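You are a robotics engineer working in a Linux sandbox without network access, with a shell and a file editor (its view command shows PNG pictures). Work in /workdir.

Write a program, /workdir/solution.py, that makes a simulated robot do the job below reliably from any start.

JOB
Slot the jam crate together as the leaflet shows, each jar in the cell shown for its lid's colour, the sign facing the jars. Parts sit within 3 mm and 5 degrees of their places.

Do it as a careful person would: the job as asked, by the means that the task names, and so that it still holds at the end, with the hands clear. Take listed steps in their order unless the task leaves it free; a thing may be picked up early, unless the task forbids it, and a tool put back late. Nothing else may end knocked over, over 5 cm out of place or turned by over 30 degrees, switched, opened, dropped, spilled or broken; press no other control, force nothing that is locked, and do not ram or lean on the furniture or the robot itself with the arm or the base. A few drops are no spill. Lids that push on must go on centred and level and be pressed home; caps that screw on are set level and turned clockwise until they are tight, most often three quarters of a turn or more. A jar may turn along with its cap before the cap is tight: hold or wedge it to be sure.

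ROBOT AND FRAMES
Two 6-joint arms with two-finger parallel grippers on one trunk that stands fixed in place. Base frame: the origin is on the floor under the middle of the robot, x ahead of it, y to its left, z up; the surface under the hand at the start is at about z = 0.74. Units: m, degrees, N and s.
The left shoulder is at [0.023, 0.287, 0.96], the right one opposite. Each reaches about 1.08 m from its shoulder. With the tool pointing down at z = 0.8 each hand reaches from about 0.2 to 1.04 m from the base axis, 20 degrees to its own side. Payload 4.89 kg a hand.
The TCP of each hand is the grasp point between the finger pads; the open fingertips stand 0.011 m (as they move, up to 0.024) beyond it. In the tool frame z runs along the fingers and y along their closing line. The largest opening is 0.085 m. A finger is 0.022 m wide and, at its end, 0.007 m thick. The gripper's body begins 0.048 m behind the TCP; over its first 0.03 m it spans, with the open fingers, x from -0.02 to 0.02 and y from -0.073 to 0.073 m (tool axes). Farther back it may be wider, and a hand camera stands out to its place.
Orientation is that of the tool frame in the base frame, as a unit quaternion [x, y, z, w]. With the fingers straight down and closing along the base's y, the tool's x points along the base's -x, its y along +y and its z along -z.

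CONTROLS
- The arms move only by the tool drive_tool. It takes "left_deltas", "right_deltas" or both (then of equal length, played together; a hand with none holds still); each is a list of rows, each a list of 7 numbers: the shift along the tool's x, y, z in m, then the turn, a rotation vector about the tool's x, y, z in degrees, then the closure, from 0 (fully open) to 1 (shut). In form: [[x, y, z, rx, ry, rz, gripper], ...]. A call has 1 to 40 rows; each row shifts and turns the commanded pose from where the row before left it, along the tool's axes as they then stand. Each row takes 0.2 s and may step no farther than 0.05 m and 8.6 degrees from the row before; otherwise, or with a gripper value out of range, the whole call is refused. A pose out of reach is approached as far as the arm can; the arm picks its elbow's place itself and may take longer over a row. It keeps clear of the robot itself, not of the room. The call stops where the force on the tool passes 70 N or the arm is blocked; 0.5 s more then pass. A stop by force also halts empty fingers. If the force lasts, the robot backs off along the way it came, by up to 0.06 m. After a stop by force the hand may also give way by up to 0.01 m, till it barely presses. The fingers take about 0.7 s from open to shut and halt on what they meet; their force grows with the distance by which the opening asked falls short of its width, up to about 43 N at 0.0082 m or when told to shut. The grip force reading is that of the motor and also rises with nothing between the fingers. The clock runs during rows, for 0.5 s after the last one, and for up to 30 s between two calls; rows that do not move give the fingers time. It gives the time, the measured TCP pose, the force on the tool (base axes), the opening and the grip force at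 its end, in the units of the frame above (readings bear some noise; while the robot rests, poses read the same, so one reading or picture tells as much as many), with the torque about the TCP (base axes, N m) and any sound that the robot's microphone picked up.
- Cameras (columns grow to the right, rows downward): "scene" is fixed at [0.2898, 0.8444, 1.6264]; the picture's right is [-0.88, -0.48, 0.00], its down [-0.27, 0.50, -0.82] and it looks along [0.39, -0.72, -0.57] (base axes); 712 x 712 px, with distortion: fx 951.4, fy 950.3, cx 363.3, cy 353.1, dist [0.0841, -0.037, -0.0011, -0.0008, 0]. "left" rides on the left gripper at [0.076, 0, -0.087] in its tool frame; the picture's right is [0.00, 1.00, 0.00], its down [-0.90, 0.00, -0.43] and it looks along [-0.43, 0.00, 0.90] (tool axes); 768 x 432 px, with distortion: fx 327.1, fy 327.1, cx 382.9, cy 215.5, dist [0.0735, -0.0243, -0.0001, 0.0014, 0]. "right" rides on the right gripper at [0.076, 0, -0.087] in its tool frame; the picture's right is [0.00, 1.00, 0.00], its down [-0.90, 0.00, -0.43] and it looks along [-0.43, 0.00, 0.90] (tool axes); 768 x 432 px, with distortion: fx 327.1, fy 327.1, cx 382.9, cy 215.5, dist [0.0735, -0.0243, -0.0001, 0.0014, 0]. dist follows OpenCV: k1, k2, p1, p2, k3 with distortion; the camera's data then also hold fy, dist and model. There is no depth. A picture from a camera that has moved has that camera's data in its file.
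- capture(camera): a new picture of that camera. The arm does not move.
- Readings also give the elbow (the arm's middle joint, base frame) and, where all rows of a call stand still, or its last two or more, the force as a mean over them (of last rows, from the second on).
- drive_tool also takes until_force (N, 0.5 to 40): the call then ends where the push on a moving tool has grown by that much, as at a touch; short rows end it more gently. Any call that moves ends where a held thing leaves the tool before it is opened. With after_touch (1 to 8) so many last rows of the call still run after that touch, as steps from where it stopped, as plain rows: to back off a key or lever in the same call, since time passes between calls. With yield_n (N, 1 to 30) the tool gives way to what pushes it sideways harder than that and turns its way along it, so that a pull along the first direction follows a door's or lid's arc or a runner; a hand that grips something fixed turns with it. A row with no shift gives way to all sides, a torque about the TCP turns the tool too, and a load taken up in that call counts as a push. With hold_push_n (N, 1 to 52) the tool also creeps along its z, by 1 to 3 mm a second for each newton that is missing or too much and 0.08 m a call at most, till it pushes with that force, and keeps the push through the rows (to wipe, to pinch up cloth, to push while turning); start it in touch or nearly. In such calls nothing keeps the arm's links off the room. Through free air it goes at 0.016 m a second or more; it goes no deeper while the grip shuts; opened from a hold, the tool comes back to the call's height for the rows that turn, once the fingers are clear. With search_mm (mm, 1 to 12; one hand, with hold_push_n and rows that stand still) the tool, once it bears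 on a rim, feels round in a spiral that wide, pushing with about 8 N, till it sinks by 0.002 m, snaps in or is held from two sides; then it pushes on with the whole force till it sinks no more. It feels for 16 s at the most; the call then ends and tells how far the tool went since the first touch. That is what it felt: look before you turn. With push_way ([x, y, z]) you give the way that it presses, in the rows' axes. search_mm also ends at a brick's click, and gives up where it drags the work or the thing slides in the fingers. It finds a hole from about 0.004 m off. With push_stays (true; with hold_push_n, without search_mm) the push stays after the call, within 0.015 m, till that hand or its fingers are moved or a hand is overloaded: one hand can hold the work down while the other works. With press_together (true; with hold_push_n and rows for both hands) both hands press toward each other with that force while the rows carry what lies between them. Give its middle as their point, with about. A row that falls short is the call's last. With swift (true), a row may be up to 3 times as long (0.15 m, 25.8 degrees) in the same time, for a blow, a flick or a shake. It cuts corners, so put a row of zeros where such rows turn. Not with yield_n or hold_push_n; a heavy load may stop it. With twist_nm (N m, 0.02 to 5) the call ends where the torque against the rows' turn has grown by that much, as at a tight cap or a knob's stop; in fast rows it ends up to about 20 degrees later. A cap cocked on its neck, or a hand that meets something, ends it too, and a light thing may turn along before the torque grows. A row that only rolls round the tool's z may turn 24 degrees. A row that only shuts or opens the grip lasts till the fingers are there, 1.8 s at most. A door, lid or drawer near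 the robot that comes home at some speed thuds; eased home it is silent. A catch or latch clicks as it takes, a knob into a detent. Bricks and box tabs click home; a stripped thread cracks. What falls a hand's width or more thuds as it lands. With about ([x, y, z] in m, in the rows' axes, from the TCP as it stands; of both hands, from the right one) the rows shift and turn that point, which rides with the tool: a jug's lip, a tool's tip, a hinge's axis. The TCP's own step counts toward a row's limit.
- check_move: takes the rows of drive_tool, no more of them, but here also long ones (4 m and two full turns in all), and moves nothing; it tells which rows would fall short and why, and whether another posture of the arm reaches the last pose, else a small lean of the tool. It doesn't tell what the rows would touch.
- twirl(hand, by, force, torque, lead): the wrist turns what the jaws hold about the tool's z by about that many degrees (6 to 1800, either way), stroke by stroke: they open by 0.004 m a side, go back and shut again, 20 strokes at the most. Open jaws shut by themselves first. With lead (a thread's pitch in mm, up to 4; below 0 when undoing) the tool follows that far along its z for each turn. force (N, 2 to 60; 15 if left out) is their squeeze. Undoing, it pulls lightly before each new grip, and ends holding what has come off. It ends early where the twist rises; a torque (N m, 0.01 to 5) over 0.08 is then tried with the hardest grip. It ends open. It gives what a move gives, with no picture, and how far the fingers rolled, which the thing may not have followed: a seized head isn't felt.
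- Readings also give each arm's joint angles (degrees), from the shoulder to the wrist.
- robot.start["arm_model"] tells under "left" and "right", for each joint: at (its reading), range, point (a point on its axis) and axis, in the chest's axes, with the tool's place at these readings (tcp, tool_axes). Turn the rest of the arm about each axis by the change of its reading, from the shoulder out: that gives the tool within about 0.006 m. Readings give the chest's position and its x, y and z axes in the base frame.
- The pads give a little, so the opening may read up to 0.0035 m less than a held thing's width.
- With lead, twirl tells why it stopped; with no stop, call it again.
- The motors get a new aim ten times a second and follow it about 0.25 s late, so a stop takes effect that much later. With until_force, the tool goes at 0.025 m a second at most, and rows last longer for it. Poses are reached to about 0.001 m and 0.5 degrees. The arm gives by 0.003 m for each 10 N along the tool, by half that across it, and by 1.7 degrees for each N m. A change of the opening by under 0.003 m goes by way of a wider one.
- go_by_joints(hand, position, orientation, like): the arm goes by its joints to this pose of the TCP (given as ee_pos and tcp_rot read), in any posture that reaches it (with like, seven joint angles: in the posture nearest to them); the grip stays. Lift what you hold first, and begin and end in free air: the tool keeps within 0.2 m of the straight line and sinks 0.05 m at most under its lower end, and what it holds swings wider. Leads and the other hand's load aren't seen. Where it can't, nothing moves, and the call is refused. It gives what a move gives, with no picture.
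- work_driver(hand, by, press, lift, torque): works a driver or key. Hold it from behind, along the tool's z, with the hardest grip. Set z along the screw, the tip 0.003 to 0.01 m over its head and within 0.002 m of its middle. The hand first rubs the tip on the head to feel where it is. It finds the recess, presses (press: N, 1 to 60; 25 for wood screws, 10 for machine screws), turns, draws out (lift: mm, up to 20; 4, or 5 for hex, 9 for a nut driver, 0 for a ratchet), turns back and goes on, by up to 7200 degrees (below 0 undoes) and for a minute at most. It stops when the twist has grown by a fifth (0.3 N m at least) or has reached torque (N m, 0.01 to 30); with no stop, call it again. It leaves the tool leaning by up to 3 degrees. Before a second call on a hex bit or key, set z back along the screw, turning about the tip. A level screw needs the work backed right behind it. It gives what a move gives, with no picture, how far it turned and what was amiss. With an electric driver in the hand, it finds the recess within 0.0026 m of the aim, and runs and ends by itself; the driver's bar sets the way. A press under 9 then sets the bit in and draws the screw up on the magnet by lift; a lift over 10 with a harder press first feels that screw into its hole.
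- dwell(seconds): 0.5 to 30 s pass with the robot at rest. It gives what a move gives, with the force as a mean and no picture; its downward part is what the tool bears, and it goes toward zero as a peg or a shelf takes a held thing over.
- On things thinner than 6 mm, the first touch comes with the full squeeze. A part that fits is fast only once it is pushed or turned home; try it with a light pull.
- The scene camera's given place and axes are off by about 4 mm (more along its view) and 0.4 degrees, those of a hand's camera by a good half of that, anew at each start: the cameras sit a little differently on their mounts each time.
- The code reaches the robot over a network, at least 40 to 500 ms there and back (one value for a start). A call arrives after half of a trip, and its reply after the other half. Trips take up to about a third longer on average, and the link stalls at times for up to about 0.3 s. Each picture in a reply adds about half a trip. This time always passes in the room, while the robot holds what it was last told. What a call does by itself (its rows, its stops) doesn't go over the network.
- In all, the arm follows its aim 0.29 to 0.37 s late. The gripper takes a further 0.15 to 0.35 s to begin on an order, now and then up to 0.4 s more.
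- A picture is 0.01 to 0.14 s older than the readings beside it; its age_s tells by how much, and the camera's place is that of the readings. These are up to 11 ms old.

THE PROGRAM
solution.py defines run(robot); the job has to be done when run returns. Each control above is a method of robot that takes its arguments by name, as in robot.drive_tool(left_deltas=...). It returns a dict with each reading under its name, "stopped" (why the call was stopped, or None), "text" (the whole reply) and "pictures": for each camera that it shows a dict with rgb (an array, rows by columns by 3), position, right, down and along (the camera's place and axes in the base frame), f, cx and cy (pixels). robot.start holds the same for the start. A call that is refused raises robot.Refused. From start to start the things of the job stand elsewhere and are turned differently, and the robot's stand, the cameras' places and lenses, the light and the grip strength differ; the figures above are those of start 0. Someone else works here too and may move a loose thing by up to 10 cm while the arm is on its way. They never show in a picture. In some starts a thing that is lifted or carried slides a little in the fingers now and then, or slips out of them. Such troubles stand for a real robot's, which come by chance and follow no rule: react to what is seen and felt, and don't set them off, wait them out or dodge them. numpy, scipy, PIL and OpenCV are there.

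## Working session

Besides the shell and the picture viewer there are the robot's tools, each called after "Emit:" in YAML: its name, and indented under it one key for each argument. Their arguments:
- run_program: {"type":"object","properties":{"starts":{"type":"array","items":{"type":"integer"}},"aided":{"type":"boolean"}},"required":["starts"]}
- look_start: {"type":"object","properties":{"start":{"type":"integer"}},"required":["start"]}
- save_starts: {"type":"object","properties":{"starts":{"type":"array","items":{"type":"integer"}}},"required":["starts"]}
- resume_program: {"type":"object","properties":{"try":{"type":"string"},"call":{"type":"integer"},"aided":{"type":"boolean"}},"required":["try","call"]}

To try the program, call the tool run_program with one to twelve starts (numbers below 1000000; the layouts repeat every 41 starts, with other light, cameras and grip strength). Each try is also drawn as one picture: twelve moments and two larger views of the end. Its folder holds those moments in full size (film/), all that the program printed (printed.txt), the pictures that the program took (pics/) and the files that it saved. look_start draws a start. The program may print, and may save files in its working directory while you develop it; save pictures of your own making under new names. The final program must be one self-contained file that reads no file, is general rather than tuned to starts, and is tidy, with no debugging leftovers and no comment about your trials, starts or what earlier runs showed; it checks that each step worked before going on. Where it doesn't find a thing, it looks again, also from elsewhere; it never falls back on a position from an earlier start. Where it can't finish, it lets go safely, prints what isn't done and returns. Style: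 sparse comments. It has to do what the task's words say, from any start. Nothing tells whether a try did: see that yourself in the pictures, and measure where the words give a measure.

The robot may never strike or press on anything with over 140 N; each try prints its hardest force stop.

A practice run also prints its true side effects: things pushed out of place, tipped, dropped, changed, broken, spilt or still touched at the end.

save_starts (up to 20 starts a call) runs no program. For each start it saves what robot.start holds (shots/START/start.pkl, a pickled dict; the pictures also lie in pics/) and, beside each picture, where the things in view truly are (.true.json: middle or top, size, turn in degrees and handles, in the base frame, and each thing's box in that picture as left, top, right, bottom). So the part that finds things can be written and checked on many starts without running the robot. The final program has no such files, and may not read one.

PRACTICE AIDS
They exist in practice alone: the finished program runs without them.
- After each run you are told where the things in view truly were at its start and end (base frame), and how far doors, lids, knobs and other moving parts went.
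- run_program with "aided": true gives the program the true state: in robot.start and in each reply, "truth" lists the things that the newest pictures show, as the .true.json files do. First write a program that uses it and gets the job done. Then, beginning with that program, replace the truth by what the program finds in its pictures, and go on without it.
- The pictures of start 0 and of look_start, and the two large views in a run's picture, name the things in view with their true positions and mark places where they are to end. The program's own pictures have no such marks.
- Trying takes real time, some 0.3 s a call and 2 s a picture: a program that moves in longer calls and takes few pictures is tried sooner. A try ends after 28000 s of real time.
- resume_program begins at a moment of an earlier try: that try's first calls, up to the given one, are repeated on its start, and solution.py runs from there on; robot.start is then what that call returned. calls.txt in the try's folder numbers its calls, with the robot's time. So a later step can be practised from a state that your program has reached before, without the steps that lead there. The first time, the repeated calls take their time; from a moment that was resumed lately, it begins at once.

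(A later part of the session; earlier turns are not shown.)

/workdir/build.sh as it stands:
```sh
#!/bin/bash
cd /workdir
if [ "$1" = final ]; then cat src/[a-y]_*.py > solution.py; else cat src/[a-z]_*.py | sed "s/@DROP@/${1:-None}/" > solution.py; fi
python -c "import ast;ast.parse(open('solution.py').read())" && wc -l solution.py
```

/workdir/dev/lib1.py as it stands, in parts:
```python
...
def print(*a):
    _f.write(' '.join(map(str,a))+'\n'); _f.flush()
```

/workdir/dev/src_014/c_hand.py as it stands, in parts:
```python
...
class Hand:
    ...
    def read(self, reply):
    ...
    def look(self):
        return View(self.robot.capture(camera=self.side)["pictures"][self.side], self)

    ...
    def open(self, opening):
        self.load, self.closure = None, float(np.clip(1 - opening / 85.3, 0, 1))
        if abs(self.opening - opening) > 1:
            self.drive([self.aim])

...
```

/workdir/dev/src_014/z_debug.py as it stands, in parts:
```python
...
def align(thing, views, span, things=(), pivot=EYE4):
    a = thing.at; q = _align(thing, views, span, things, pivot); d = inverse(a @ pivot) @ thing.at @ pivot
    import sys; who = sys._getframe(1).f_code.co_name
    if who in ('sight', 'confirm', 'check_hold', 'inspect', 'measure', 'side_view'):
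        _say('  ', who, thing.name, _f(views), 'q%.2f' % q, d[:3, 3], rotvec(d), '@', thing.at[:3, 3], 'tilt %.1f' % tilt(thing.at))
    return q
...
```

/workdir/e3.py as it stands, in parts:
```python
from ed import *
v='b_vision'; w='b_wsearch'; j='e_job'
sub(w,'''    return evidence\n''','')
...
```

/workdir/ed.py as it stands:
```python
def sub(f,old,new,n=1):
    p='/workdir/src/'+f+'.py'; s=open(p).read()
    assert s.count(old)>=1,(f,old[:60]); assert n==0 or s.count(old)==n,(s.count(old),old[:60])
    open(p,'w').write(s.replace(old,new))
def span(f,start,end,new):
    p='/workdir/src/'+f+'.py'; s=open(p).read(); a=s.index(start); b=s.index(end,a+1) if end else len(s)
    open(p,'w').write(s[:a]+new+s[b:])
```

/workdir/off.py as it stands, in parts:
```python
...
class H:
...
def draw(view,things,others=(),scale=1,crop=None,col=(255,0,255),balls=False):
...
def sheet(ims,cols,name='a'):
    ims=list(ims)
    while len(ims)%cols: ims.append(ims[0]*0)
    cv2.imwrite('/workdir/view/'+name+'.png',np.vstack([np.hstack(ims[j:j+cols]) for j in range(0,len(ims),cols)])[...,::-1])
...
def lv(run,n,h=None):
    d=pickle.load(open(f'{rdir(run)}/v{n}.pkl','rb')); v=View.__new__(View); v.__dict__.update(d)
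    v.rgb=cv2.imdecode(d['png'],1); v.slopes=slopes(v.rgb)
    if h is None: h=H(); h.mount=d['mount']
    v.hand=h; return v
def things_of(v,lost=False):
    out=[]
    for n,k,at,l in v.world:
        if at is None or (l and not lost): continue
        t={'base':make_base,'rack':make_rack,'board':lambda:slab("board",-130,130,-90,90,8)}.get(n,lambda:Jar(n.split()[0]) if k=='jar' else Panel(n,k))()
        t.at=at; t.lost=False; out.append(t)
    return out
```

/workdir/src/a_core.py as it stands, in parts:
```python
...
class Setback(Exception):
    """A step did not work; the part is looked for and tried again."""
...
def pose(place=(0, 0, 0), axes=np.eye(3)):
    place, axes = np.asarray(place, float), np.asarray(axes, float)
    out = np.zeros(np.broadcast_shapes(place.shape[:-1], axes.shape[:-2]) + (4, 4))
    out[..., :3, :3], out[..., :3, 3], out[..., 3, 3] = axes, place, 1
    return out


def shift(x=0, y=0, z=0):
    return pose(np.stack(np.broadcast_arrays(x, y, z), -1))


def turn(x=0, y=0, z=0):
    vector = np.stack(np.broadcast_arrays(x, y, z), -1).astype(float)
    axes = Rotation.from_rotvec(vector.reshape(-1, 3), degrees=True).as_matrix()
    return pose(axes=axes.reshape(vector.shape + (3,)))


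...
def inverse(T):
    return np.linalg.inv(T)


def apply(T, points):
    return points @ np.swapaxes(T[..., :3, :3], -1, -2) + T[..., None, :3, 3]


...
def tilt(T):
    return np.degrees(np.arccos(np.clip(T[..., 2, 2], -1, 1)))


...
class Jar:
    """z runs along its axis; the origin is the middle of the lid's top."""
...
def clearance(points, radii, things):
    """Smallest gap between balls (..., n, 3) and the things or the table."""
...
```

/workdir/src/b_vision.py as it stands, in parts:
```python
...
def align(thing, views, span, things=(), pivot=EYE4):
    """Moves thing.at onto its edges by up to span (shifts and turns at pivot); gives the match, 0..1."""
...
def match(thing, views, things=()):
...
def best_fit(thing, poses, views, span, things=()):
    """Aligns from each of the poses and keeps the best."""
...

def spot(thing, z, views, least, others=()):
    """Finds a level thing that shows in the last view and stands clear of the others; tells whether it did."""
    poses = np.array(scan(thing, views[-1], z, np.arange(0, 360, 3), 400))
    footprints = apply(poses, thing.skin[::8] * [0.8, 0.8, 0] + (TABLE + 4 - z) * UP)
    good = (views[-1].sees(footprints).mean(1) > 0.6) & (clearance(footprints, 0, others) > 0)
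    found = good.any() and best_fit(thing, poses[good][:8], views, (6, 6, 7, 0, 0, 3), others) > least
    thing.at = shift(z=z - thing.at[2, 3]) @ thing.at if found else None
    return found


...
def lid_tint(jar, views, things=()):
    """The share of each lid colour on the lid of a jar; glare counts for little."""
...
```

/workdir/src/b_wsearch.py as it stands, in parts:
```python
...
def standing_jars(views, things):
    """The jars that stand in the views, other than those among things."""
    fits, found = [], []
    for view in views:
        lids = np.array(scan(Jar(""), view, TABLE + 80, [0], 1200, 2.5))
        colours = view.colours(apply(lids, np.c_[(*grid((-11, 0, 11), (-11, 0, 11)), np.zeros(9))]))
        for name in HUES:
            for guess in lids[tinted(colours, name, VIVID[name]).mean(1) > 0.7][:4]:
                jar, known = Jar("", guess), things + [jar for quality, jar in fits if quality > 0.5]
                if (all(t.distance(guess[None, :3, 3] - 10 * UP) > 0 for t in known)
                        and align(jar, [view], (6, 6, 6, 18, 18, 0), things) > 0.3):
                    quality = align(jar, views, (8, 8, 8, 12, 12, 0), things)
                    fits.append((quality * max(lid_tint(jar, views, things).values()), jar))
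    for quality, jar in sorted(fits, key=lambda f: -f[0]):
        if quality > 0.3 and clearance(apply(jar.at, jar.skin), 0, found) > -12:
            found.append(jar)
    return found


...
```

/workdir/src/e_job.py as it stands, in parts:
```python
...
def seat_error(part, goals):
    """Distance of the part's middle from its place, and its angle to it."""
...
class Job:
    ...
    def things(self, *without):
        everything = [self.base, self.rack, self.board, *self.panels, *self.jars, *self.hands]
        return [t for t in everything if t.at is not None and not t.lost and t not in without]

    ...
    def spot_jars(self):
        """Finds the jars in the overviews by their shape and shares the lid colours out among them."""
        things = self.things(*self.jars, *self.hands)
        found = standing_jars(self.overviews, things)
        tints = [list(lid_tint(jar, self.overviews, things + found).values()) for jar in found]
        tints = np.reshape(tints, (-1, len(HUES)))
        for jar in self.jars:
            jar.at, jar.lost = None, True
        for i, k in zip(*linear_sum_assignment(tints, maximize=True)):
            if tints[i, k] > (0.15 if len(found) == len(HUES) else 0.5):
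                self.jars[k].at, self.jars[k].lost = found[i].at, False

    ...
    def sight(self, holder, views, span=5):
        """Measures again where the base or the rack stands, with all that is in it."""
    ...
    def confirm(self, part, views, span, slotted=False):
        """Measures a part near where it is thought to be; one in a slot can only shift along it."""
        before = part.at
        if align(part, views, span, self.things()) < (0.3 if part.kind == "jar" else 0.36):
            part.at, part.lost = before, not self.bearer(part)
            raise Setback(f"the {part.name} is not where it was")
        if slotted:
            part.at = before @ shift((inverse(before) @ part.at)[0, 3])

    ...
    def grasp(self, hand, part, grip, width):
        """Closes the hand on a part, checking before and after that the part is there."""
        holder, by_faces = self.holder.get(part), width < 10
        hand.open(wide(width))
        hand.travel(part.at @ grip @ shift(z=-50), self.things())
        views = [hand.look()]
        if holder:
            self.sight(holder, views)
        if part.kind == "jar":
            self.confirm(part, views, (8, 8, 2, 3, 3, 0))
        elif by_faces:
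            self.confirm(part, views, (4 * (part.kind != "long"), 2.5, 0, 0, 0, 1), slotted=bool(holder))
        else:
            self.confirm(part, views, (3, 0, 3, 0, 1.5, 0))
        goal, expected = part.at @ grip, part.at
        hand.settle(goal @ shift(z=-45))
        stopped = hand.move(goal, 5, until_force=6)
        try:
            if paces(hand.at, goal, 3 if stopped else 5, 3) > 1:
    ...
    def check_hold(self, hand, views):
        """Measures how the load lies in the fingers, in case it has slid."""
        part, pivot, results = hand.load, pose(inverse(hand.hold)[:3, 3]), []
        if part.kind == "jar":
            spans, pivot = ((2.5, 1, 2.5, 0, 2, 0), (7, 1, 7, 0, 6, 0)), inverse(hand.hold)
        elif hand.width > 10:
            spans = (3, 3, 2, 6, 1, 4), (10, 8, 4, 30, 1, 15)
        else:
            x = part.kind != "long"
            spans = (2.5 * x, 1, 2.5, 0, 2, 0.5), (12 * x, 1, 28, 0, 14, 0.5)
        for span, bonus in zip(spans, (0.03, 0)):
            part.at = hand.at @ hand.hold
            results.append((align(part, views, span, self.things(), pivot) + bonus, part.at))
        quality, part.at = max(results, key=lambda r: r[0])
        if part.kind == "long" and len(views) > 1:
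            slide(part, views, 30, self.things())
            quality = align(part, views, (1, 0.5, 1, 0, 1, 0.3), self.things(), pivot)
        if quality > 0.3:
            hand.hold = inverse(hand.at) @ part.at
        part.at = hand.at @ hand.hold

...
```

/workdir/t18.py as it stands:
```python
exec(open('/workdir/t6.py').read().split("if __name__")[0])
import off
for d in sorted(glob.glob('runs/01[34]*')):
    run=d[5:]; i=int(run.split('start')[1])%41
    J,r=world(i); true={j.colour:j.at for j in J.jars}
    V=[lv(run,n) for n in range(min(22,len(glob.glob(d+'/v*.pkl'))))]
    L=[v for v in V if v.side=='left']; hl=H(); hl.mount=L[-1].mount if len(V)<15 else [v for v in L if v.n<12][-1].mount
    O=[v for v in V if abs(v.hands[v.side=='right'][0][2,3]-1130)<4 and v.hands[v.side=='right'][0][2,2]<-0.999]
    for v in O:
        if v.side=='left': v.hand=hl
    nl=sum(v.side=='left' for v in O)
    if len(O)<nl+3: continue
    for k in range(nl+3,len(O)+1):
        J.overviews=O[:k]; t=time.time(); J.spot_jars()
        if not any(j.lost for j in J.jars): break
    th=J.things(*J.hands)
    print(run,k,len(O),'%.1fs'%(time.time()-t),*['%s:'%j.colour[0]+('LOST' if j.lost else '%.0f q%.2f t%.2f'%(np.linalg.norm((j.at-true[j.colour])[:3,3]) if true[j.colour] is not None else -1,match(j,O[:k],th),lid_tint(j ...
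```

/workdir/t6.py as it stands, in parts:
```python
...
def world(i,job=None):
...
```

View /workdir/view/a.png

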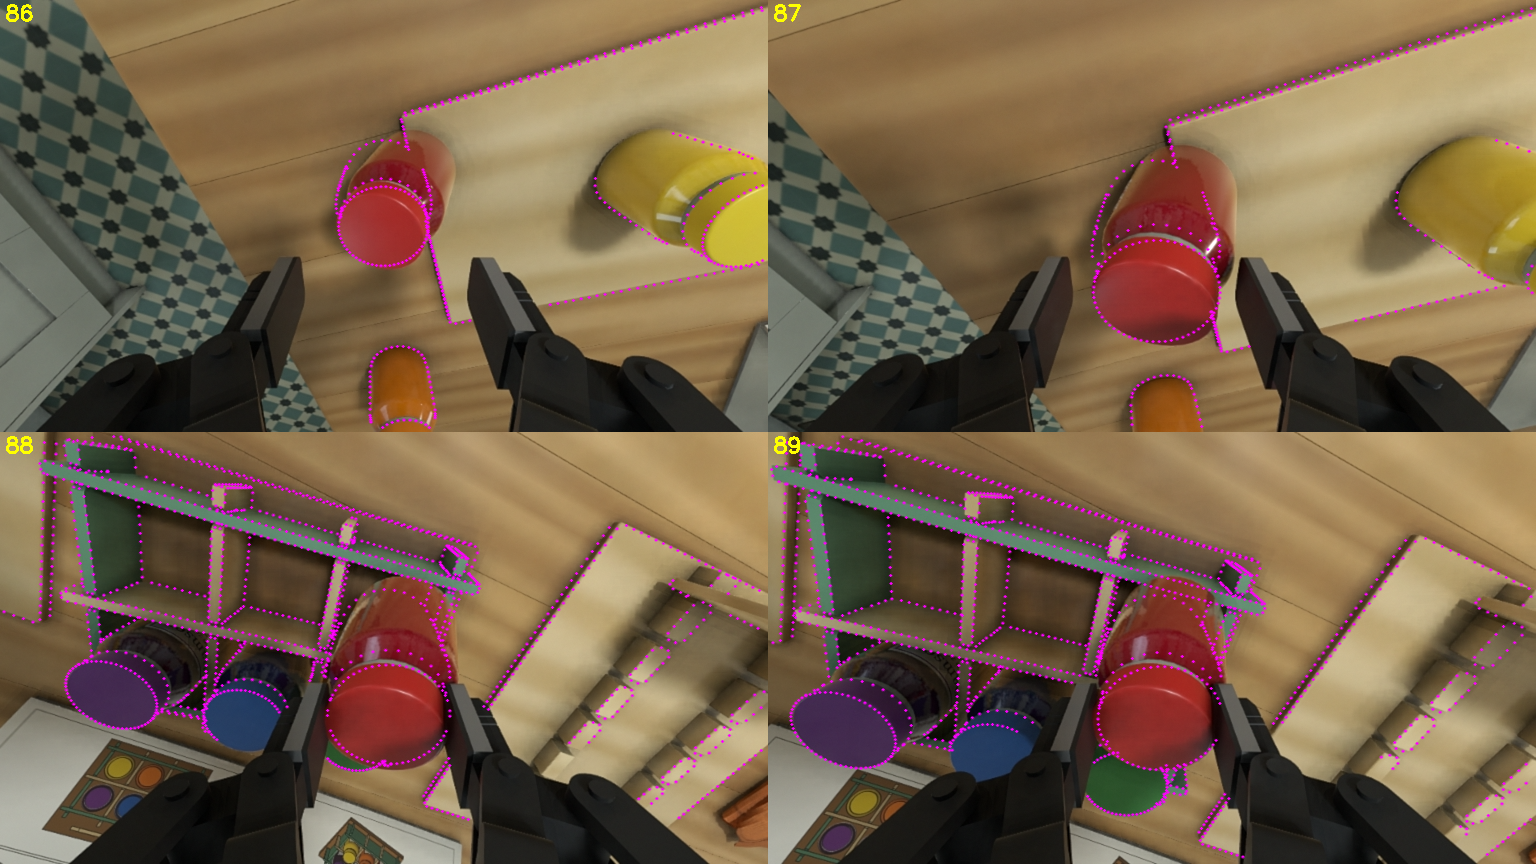

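```bash
cd /workdir; cat > e4.py <<'EOF'
from ed import *
sub('b_vision','def spot(','''def fit_jar(jar, views, span, things=()):
    """Aligns a jar; where the match is weak, it tries other leans about the lid."""
    quality, at = align(jar, views, span, things), jar.at
    if quality < 0.55:
        bearings = np.radians(np.arange(0, 360, 60))
        leans = shift(*at[:3, 3]) @ turn(13 * np.cos(bearings), 13 * np.sin(bearings))
        best_fit(jar, [*leans, shift(*at[:3, 3])], views, (5, 5, 5, 9, 9, 0), things)
        other = align(jar, views, (3, 3, 3, 4, 4, 0), things)
        if other > quality + 0.06:
            return other
    jar.at = at
    return quality


def spot(''')
sub('b_wsearch','quality = align(jar, views, (8, 8, 8, 12, 12, 0), things)','quality = fit_jar(jar, views, (8, 8, 8, 12, 12, 0), things)')
sub('e_job','''        before = part.at
        if align(part, views, span, self.things()) < (0.3 if part.kind == "jar" else 0.36):
''','''        before = part.at
        if (fit_jar if part.kind == "jar" else align)(part, views, span, self.things()) < 0.36:
''')
sub('e_job','''        views = [hand.look()]
        if holder:
            self.sight(holder, views)
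        if part.kind == "jar":
            self.confirm(part, views, (8, 8, 2, 3, 3, 0))
''','''        views, planned = [hand.look()], part.at
        if holder:
            self.sight(holder, views)
        if part.kind == "jar":
            self.confirm(part, views, (8, 8, 2, 3, 3, 0))
            if seat_error(part, planned[None])[1] > 6:
                raise Setback(f"the {part.name} leans another way")
''')
span('e_job','''        part, pivot, results = hand.load''','''        quality, part.at = max(results''','''        part, pivot, results = hand.load, pose(inverse(hand.hold)[:3, 3]), []
        if part.kind == "jar":
            spans, pivot = ((2.5, 1, 2.5, 0, 2, 0), (7, 1, 7, 0, 6, 0), (6, 3, 6, 12, 14, 0)), inverse(hand.hold)
        elif hand.width > 10:
            spans = (3, 3, 2, 6, 1, 4), (10, 8, 4, 30, 1, 15)
        else:
            x = part.kind != "long"
            spans = (2.5 * x, 1, 2.5, 0, 2, 0.5), (12 * x, 1, 28, 0, 14, 0.5)
        for span, bonus in zip(spans, (0.03, 0, -0.05)):
            part.at = hand.at @ hand.hold
            results.append((align(part, views, span, self.things(), pivot) + bonus, part.at))
''')
sub('z_debug',"'measure', 'side_view')","'measure', 'side_view') or who == 'fit_jar' and sys._getframe(2).f_code.co_name == 'confirm'")
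EOF
python e4.py; cat > t23.py <<'EOF'
from off import *
for run,n,name in (('015_start69',86,'red jar'),('015_start69',87,'red jar'),('015_start137',80,'green jar'),('015_start137',81,'green jar'),('015_start69',94,'red jar'),('015_start68',None,None)):
    if n is None: continue
    v=lv(run,n); T=things_of(v); j=Jar('x'); j.at=[a for nm,k,a,l in v.world if nm==name][0]; T=[t for t in T if t.name!=name]; j.lost=False
    a=j.at; t=time.time(); q=fit_jar(j,[v],(8,8,2,3,3,0),T); print(run,n,'%.2f'%q,a[:3,3],tilt(a),apply(j.at,np.array([[0,0,-38]])),tilt(j.at),j.at[:2,2],time.time()-t)
for n in (88,89,90):
    v=lv('015_start69',n); T=things_of(v); j=[t for t in T if t.name=='red jar'][0]; a=j.at; hold=inverse(v.hands[1][0])@a
    for span in ((2.5, 1, 2.5, 0, 2, 0), (7, 1, 7, 0, 6, 0), (6, 3, 6, 12, 14, 0)):
        j.at=a; print(n,'%.2f'%align(j,[v],span,T,inverse(hold)),(j.at-a)[:3,3],tilt(j.at))
EOF
python t23.py; sed -i 's/runs\/01\[34\]/runs\/015/' t18.py; python t18.py
```

```text
015_start69 86 0.67 [ 750.85 -442.93  814.64] 2.781259395512402 [[ 750.24 -432.21  783.31]] 19.74119123130799 [ 0.   -0.34] 0.36307406425476074
015_start69 87 0.67 [ 748.51 -442.66  816.98] 8.762587148760309 [[ 750.61 -432.62  783.86]] 19.315834886793997 [-0.   -0.33] 0.36450839042663574
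015_start137 80 0.66 [ 789.47 -354.06  815.  ] 7.445618264185659 [[ 789.33 -348.02  780.71]] 10.619487606475827 [-0.   -0.18] 0.3516063690185547
015_start137 81 0.66 [ 787.52 -347.78  814.01] 5.509027627354694 [[ 789.37 -348.65  781.69]] 10.838045019729474 [ 0.   -0.19] 0.36403441429138184
015_start69 94 0.70 [660.  10. 816.] 0.0 [[645.07  11.01 776.19]] 0.21539248575345069 [0. 0.] 0.3677175045013428
88 0.35 [-0.43  1.42  2.  ] 2.2518615769143104
88 0.37 [-4.83 -1.5   8.34] 1.7055516108083266
88 0.64 [ 3.65 -0.75  3.71] 13.347069321524915
89 0.35 [-0.06  0.3  -0.17] 1.4128682304650966
89 0.38 [-4.96 -2.97  6.43] 0.685478804479945
89 0.61 [ 4.19 -1.84  1.79] 14.80577480525585
90 0.36 [ 0.45 -0.19 -0.17] 0.9269730665973934
90 0.36 [ 0.35 -0.2  -0.12] 0.867558002234779
90 0.47 [-4.16 -5.14  8.41] 8.814306891725337
015_start137 | 5 | 5 | 17.9s | r:12 q0.61 t0.95 | o:4 q0.63 t0.99 | y:3 q0.66 t0.99 | g:11 q0.60 t0.96 | b:5 q0.63 t0.94 | p:4 q0.63 t0.91
015_start62 | 5 | 5 | 15.0s | r:2 q0.65 t0.98 | o:2 q0.62 t0.99 | y:2 q0.61 t0.99 | g:2 q0.65 t0.97 | b:2 q0.69 t0.98 | p:1 q0.71 t0.94
015_start64 | 5 | 5 | 24.5s | r:4 q0.50 t0.93 | o:3 q0.58 t0.99 | y:11 q0.63 t0.79 | g:10 q0.60 t0.96 | b:3 q0.67 t0.96 | p:3 q0.66 t0.96
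015_start65 | 5 | 5 | 13.3s | r:2 q0.57 t0.97 | o:3 q0.62 t0.99 | y:5 q0.65 t0.99 | g:4 q0.54 t0.97 | b:12 q0.57 t0.94 | p:2 q0.65 t0.93
015_start66 | 5 | 5 | 17.9s | r:8 q0.58 t0.95 | o:27 q0.35 t0.99 | y:2 q0.53 t0.98 | g:2 q0.59 t0.93 | b:2 q0.61 t0.94 | p:2 q0.60 t0.94
015_start68 | 5 | 5 | 14.5s | r:1 q0.51 t0.94 | o:1 q0.62 t0.99 | y:2 q0.63 t0.99 | g:3 q0.67 t0.95 | b:2 q0.70 t0.95 | p:10 q0.59 t0.93
015_start69 | 5 | 5 | 14.4s | r:11 q0.57 t0.96 | o:6 q0.55 t0.98 | y:4 q0.55 t0.99 | g:5 q0.61 t0.97 | b:2 q0.61 t0.93 | p:4 q0.56 t0.95
015_start71 | 5 | 5 | 7.8s | r:2 q0.58 t0.97 | o:2 q0.61 t0.99 | y:4 q0.46 t0.96 | g:2 q0.57 t0.94 | b:2 q0.58 t0.94 | p:1 q0.56 t0.93
```

```bash
cd /workdir; cat > t24.py <<'EOF'
exec(open('/workdir/t6.py').read().split("if __name__")[0])
import off
run='015_start66'; J,r=world(66%41); true={j.colour:j.at for j in J.jars}
V=[lv(run,n) for n in range(22)]
O=[v for v in V if abs(v.hands[v.side=='right'][0][2,3]-1130)<4 and v.hands[v.side=='right'][0][2,2]<-0.999]
hl=H(); hl.mount=[v for v in V if v.side=='left'][-1].mount; hr=H(); hr.mount=[v for v in [lv(run,n) for n in range(20,30)] if v.side=='right'][-1].mount
print(hl.mount[:3,3],hr.mount[:3,3])
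for v in O:
    if v.side=='left': v.hand=hl
_f=fit_jar
def fj(jar,views,span,things=()):
    a=jar.at; q=_f(jar,views,span,things); t=lid_tint(jar,views,things); print('  ',a[:3,3],'%.0f'%tilt(a),'->',jar.at[:3,3],'%.0f'%tilt(jar.at),'%.2f'%q,max(t,key=t.get)); return q
off.fit_jar=fj
for k in (0,1):
    if k:
        for v in O:
            if v.side=='right': v.hand=hr
    J.overviews=O; J.spot_jars(); th=J.things(*J.hands)
    print(*['%s:'%j.colour[0]+('LOST' if j.lost else '%.0f q%.2f'%(np.linalg.norm((j.at-true[j.colour])[:3,3]),match(j,O,th))) for j in J.jars],sep=' | ')
print(true['orange'][:3,3])
sheet([draw(v,J.jars) for v in O],2)
EOF
python t24.py
```

```text
[ 0.99 -0.07 -3.51] [ 2.97 -1.02  0.87]
   [ 902.7  -250.77  819.96] 7 -> [ 904.43 -251.58  820.95] 14 0.17 orange
   [ 874.16 -212.01  814.21] 14 -> [ 877.88 -215.31  817.97] 17 0.12 orange
   [ 902.48 -280.15  820.35] 5 -> [ 923.46 -291.29  817.97] 12 0.58 red
   [ 663.75 -128.53  819.26] 6 -> [ 662.96 -129.04  817.32] 8 0.19 orange
   [ 665.45 -173.04  813.28] 4 -> [ 662.75 -172.67  817.05] 5 0.53 orange
   [ 665.61 -149.84  825.9 ] 18 -> [ 662.8  -155.76  837.36] 21 0.35 orange
   [ 646.1  -327.86  813.79] 1 -> [ 643.6  -327.74  817.09] 1 0.53 yellow
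   [ 806.36 -335.32  815.97] 3 -> [ 805.13 -332.38  818.58] 5 0.22 yellow
   [ 829.54 -387.43  815.01] 2 -> [ 823.12 -380.76  822.57] 1 0.58 green
   [ 787.39 -295.54  814.97] 3 -> [ 781.2  -289.47  824.23] 0 0.60 blue
   [ 767.17 -202.61  822.67] 1 -> [ 764.74 -203.34  824.39] 0 0.60 purple
   [ 895.44 -296.54  822.19] 22 -> [ 896.07 -296.41  820.15] 19 0.23 red
   [ 677.54 -205.34  822.22] 13 -> [ 674.71 -207.55  823.46] 28 0.18 orange
   [ 875.11 -263.18  818.68] 21 -> [ 878.68 -267.12  811.88] 40 0.27 orange
   [783.54 388.03 826.17] 4 -> [782.12 381.98 822.43] 12 0.24 orange
   [789.64 397.86 818.8 ] 18 -> [790.67 400.6  816.08] 17 0.19 orange
   [ 799.76 -332.45  823.09] 11 -> [ 802.82 -327.36  826.55] 7 0.21 yellow
   [ 647.32 -289.2   820.02] 10 -> [ 647.96 -284.72  831.79] 21 0.19 yellow
r:8 q0.58 | o:27 q0.35 | y:2 q0.53 | g:2 q0.59 | b:2 q0.61 | p:2 q0.60
   [ 902.7  -250.77  819.96] 7 -> [ 895.8  -252.62  830.01] 9 0.16 orange
   [ 874.16 -212.01  814.21] 14 -> [ 877.03 -213.15  820.67] 21 0.12 orange
   [ 902.48 -280.15  820.35] 5 -> [ 923.62 -289.87  819.01] 11 0.62 red
   [ 663.75 -128.53  819.26] 6 -> [ 663.82 -127.97  818.36] 9 0.19 orange
   [ 665.45 -173.04  813.28] 4 -> [ 664.11 -171.41  816.46] 0 0.66 orange
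   [ 646.1  -327.86  813.79] 1 -> [ 644.86 -325.45  816.33] 1 0.60 yellow
   [ 806.36 -335.32  815.97] 3 -> [ 804.53 -330.94  819.5 ] 6 0.22 yellow
   [ 829.54 -387.43  815.01] 2 -> [ 823.71 -379.03  823.34] 1 0.63 green
   [ 787.39 -295.54  814.97] 3 -> [ 782.44 -287.54  824.13] 0 0.66 blue
   [ 767.17 -202.61  822.67] 1 -> [ 766.05 -201.56  824.04] 0 0.68 purple
   [ 897.42 -294.76  820.89] 22 -> [ 896.83 -294.44  820.26] 20 0.23 red
   [ 891.29 -304.76  823.68] 16 -> [ 896.82 -294.52  820.42] 19 0.23 red
   [ 876.45 -261.23  816.27] 17 -> [ 875.1  -260.61  821.17] 23 0.23 orange
   [ 898.74 -277.71  817.95] 2 -> [ 901.35 -273.4   816.14] 14 0.21 red
   [785.39 390.03 824.96] 4 -> [782.94 382.49 821.73] 11 0.24 orange
   [779.54 368.38 819.61] 10 -> [780.65 371.16 819.42] 17 0.23 orange
   [ 800.06 -330.95  822.4 ] 11 -> [ 802.73 -326.49  824.52] 7 0.21 yellow
   [ 647.96 -286.67  819.78] 9 -> [ 648.13 -283.    826.9 ] 9 0.20 yellow
r:8 q0.62 | o:1 q0.66 | y:1 q0.60 | g:1 q0.63 | b:1 q0.67 | p:0 q0.68
[ 664. -172.  816.]
```

View /workdir/view/a.png

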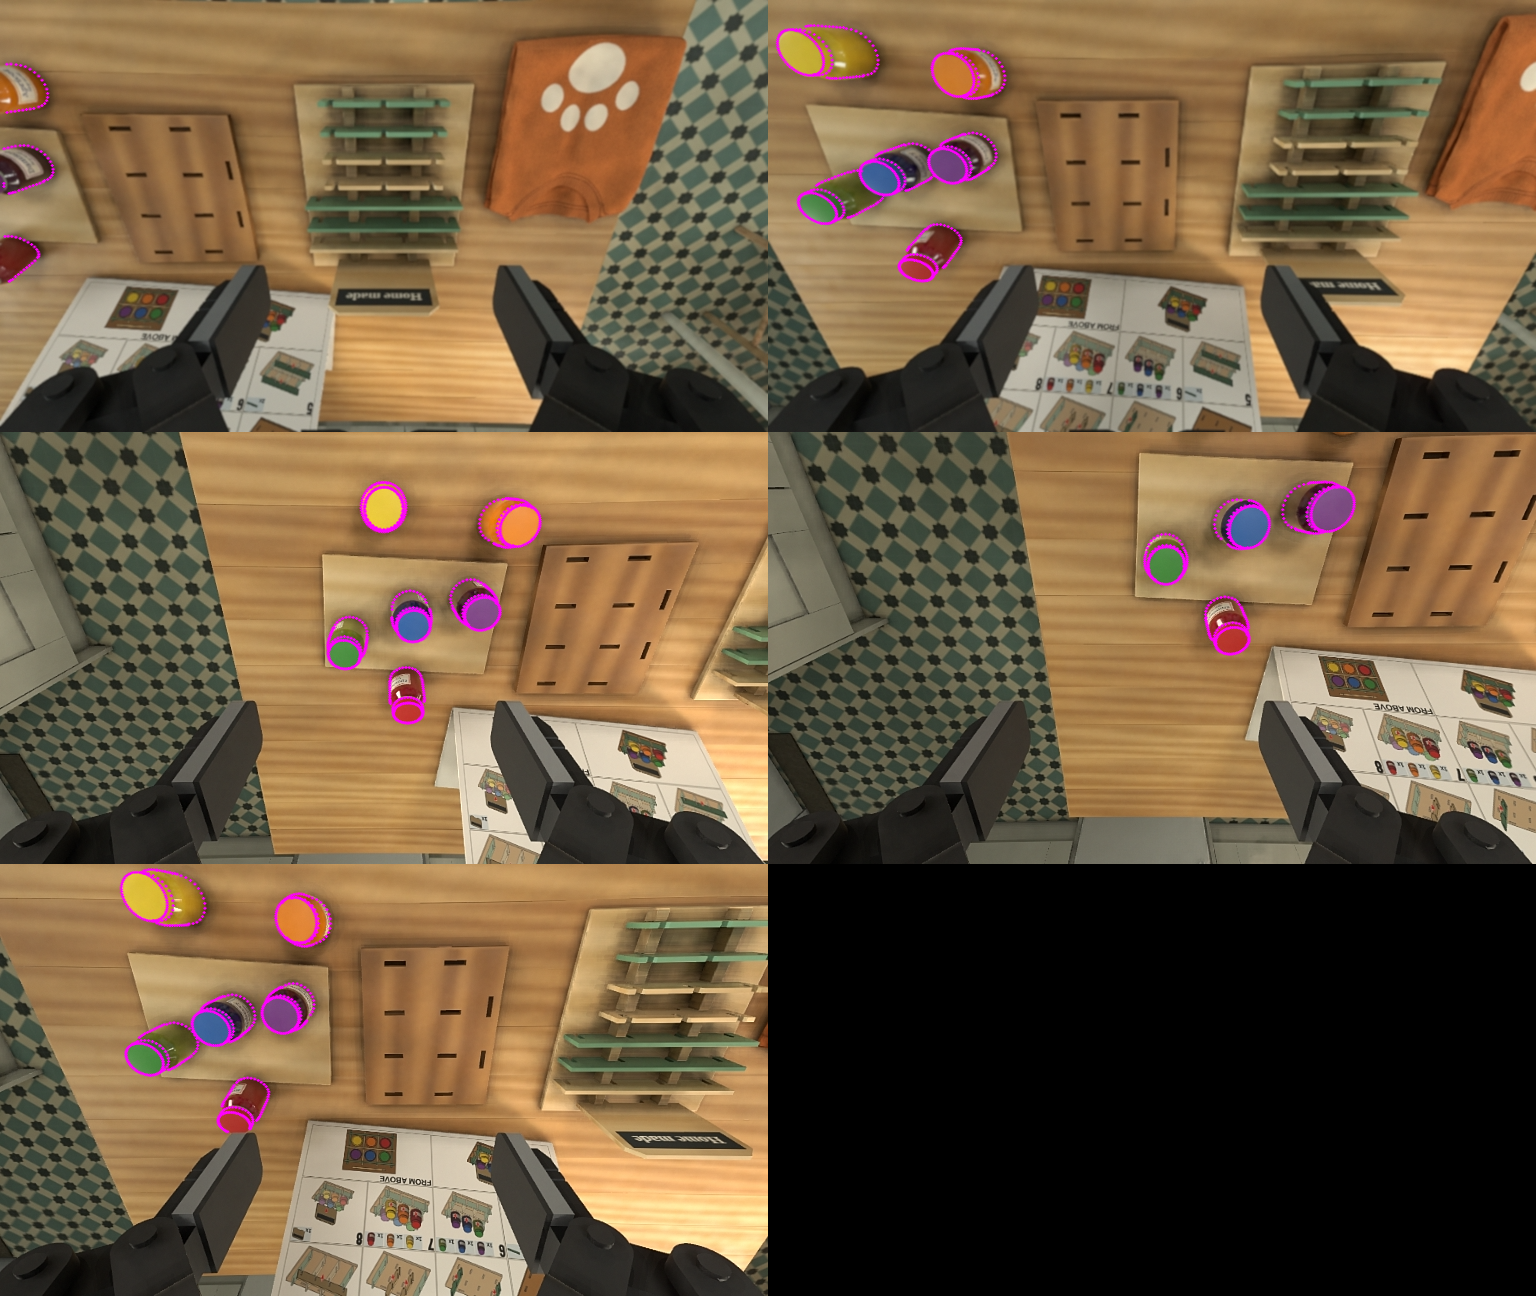

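```bash
cd /workdir; cat > e4.py <<'EOF'
from ed import *
sub('b_wsearch','''        if quality > 0.3 and clearance(apply(jar.at, jar.skin), 0, found) > -12:
''','''        if quality > 0.3 and all(np.linalg.norm((jar.at - other.at)[:2, 3]) > 40 for other in found):
''')
sub('e_job','''        for i, k in zip(*linear_sum_assignment(tints, maximize=True)):
''','''        fits = np.array([match(jar, self.overviews, things + found) for jar in found])
        for i, k in zip(*linear_sum_assignment(tints * fits[:, None], maximize=True)):
''')
EOF
python e4.py; python t24.py | grep "|"; ./build.sh
```

```text
r:8 q0.58 | o:2 q0.53 | y:2 q0.53 | g:2 q0.59 | b:2 q0.61 | p:2 q0.60
r:8 q0.62 | o:1 q0.66 | y:1 q0.60 | g:1 q0.63 | b:1 q0.67 | p:0 q0.68
1871 solution.py
```

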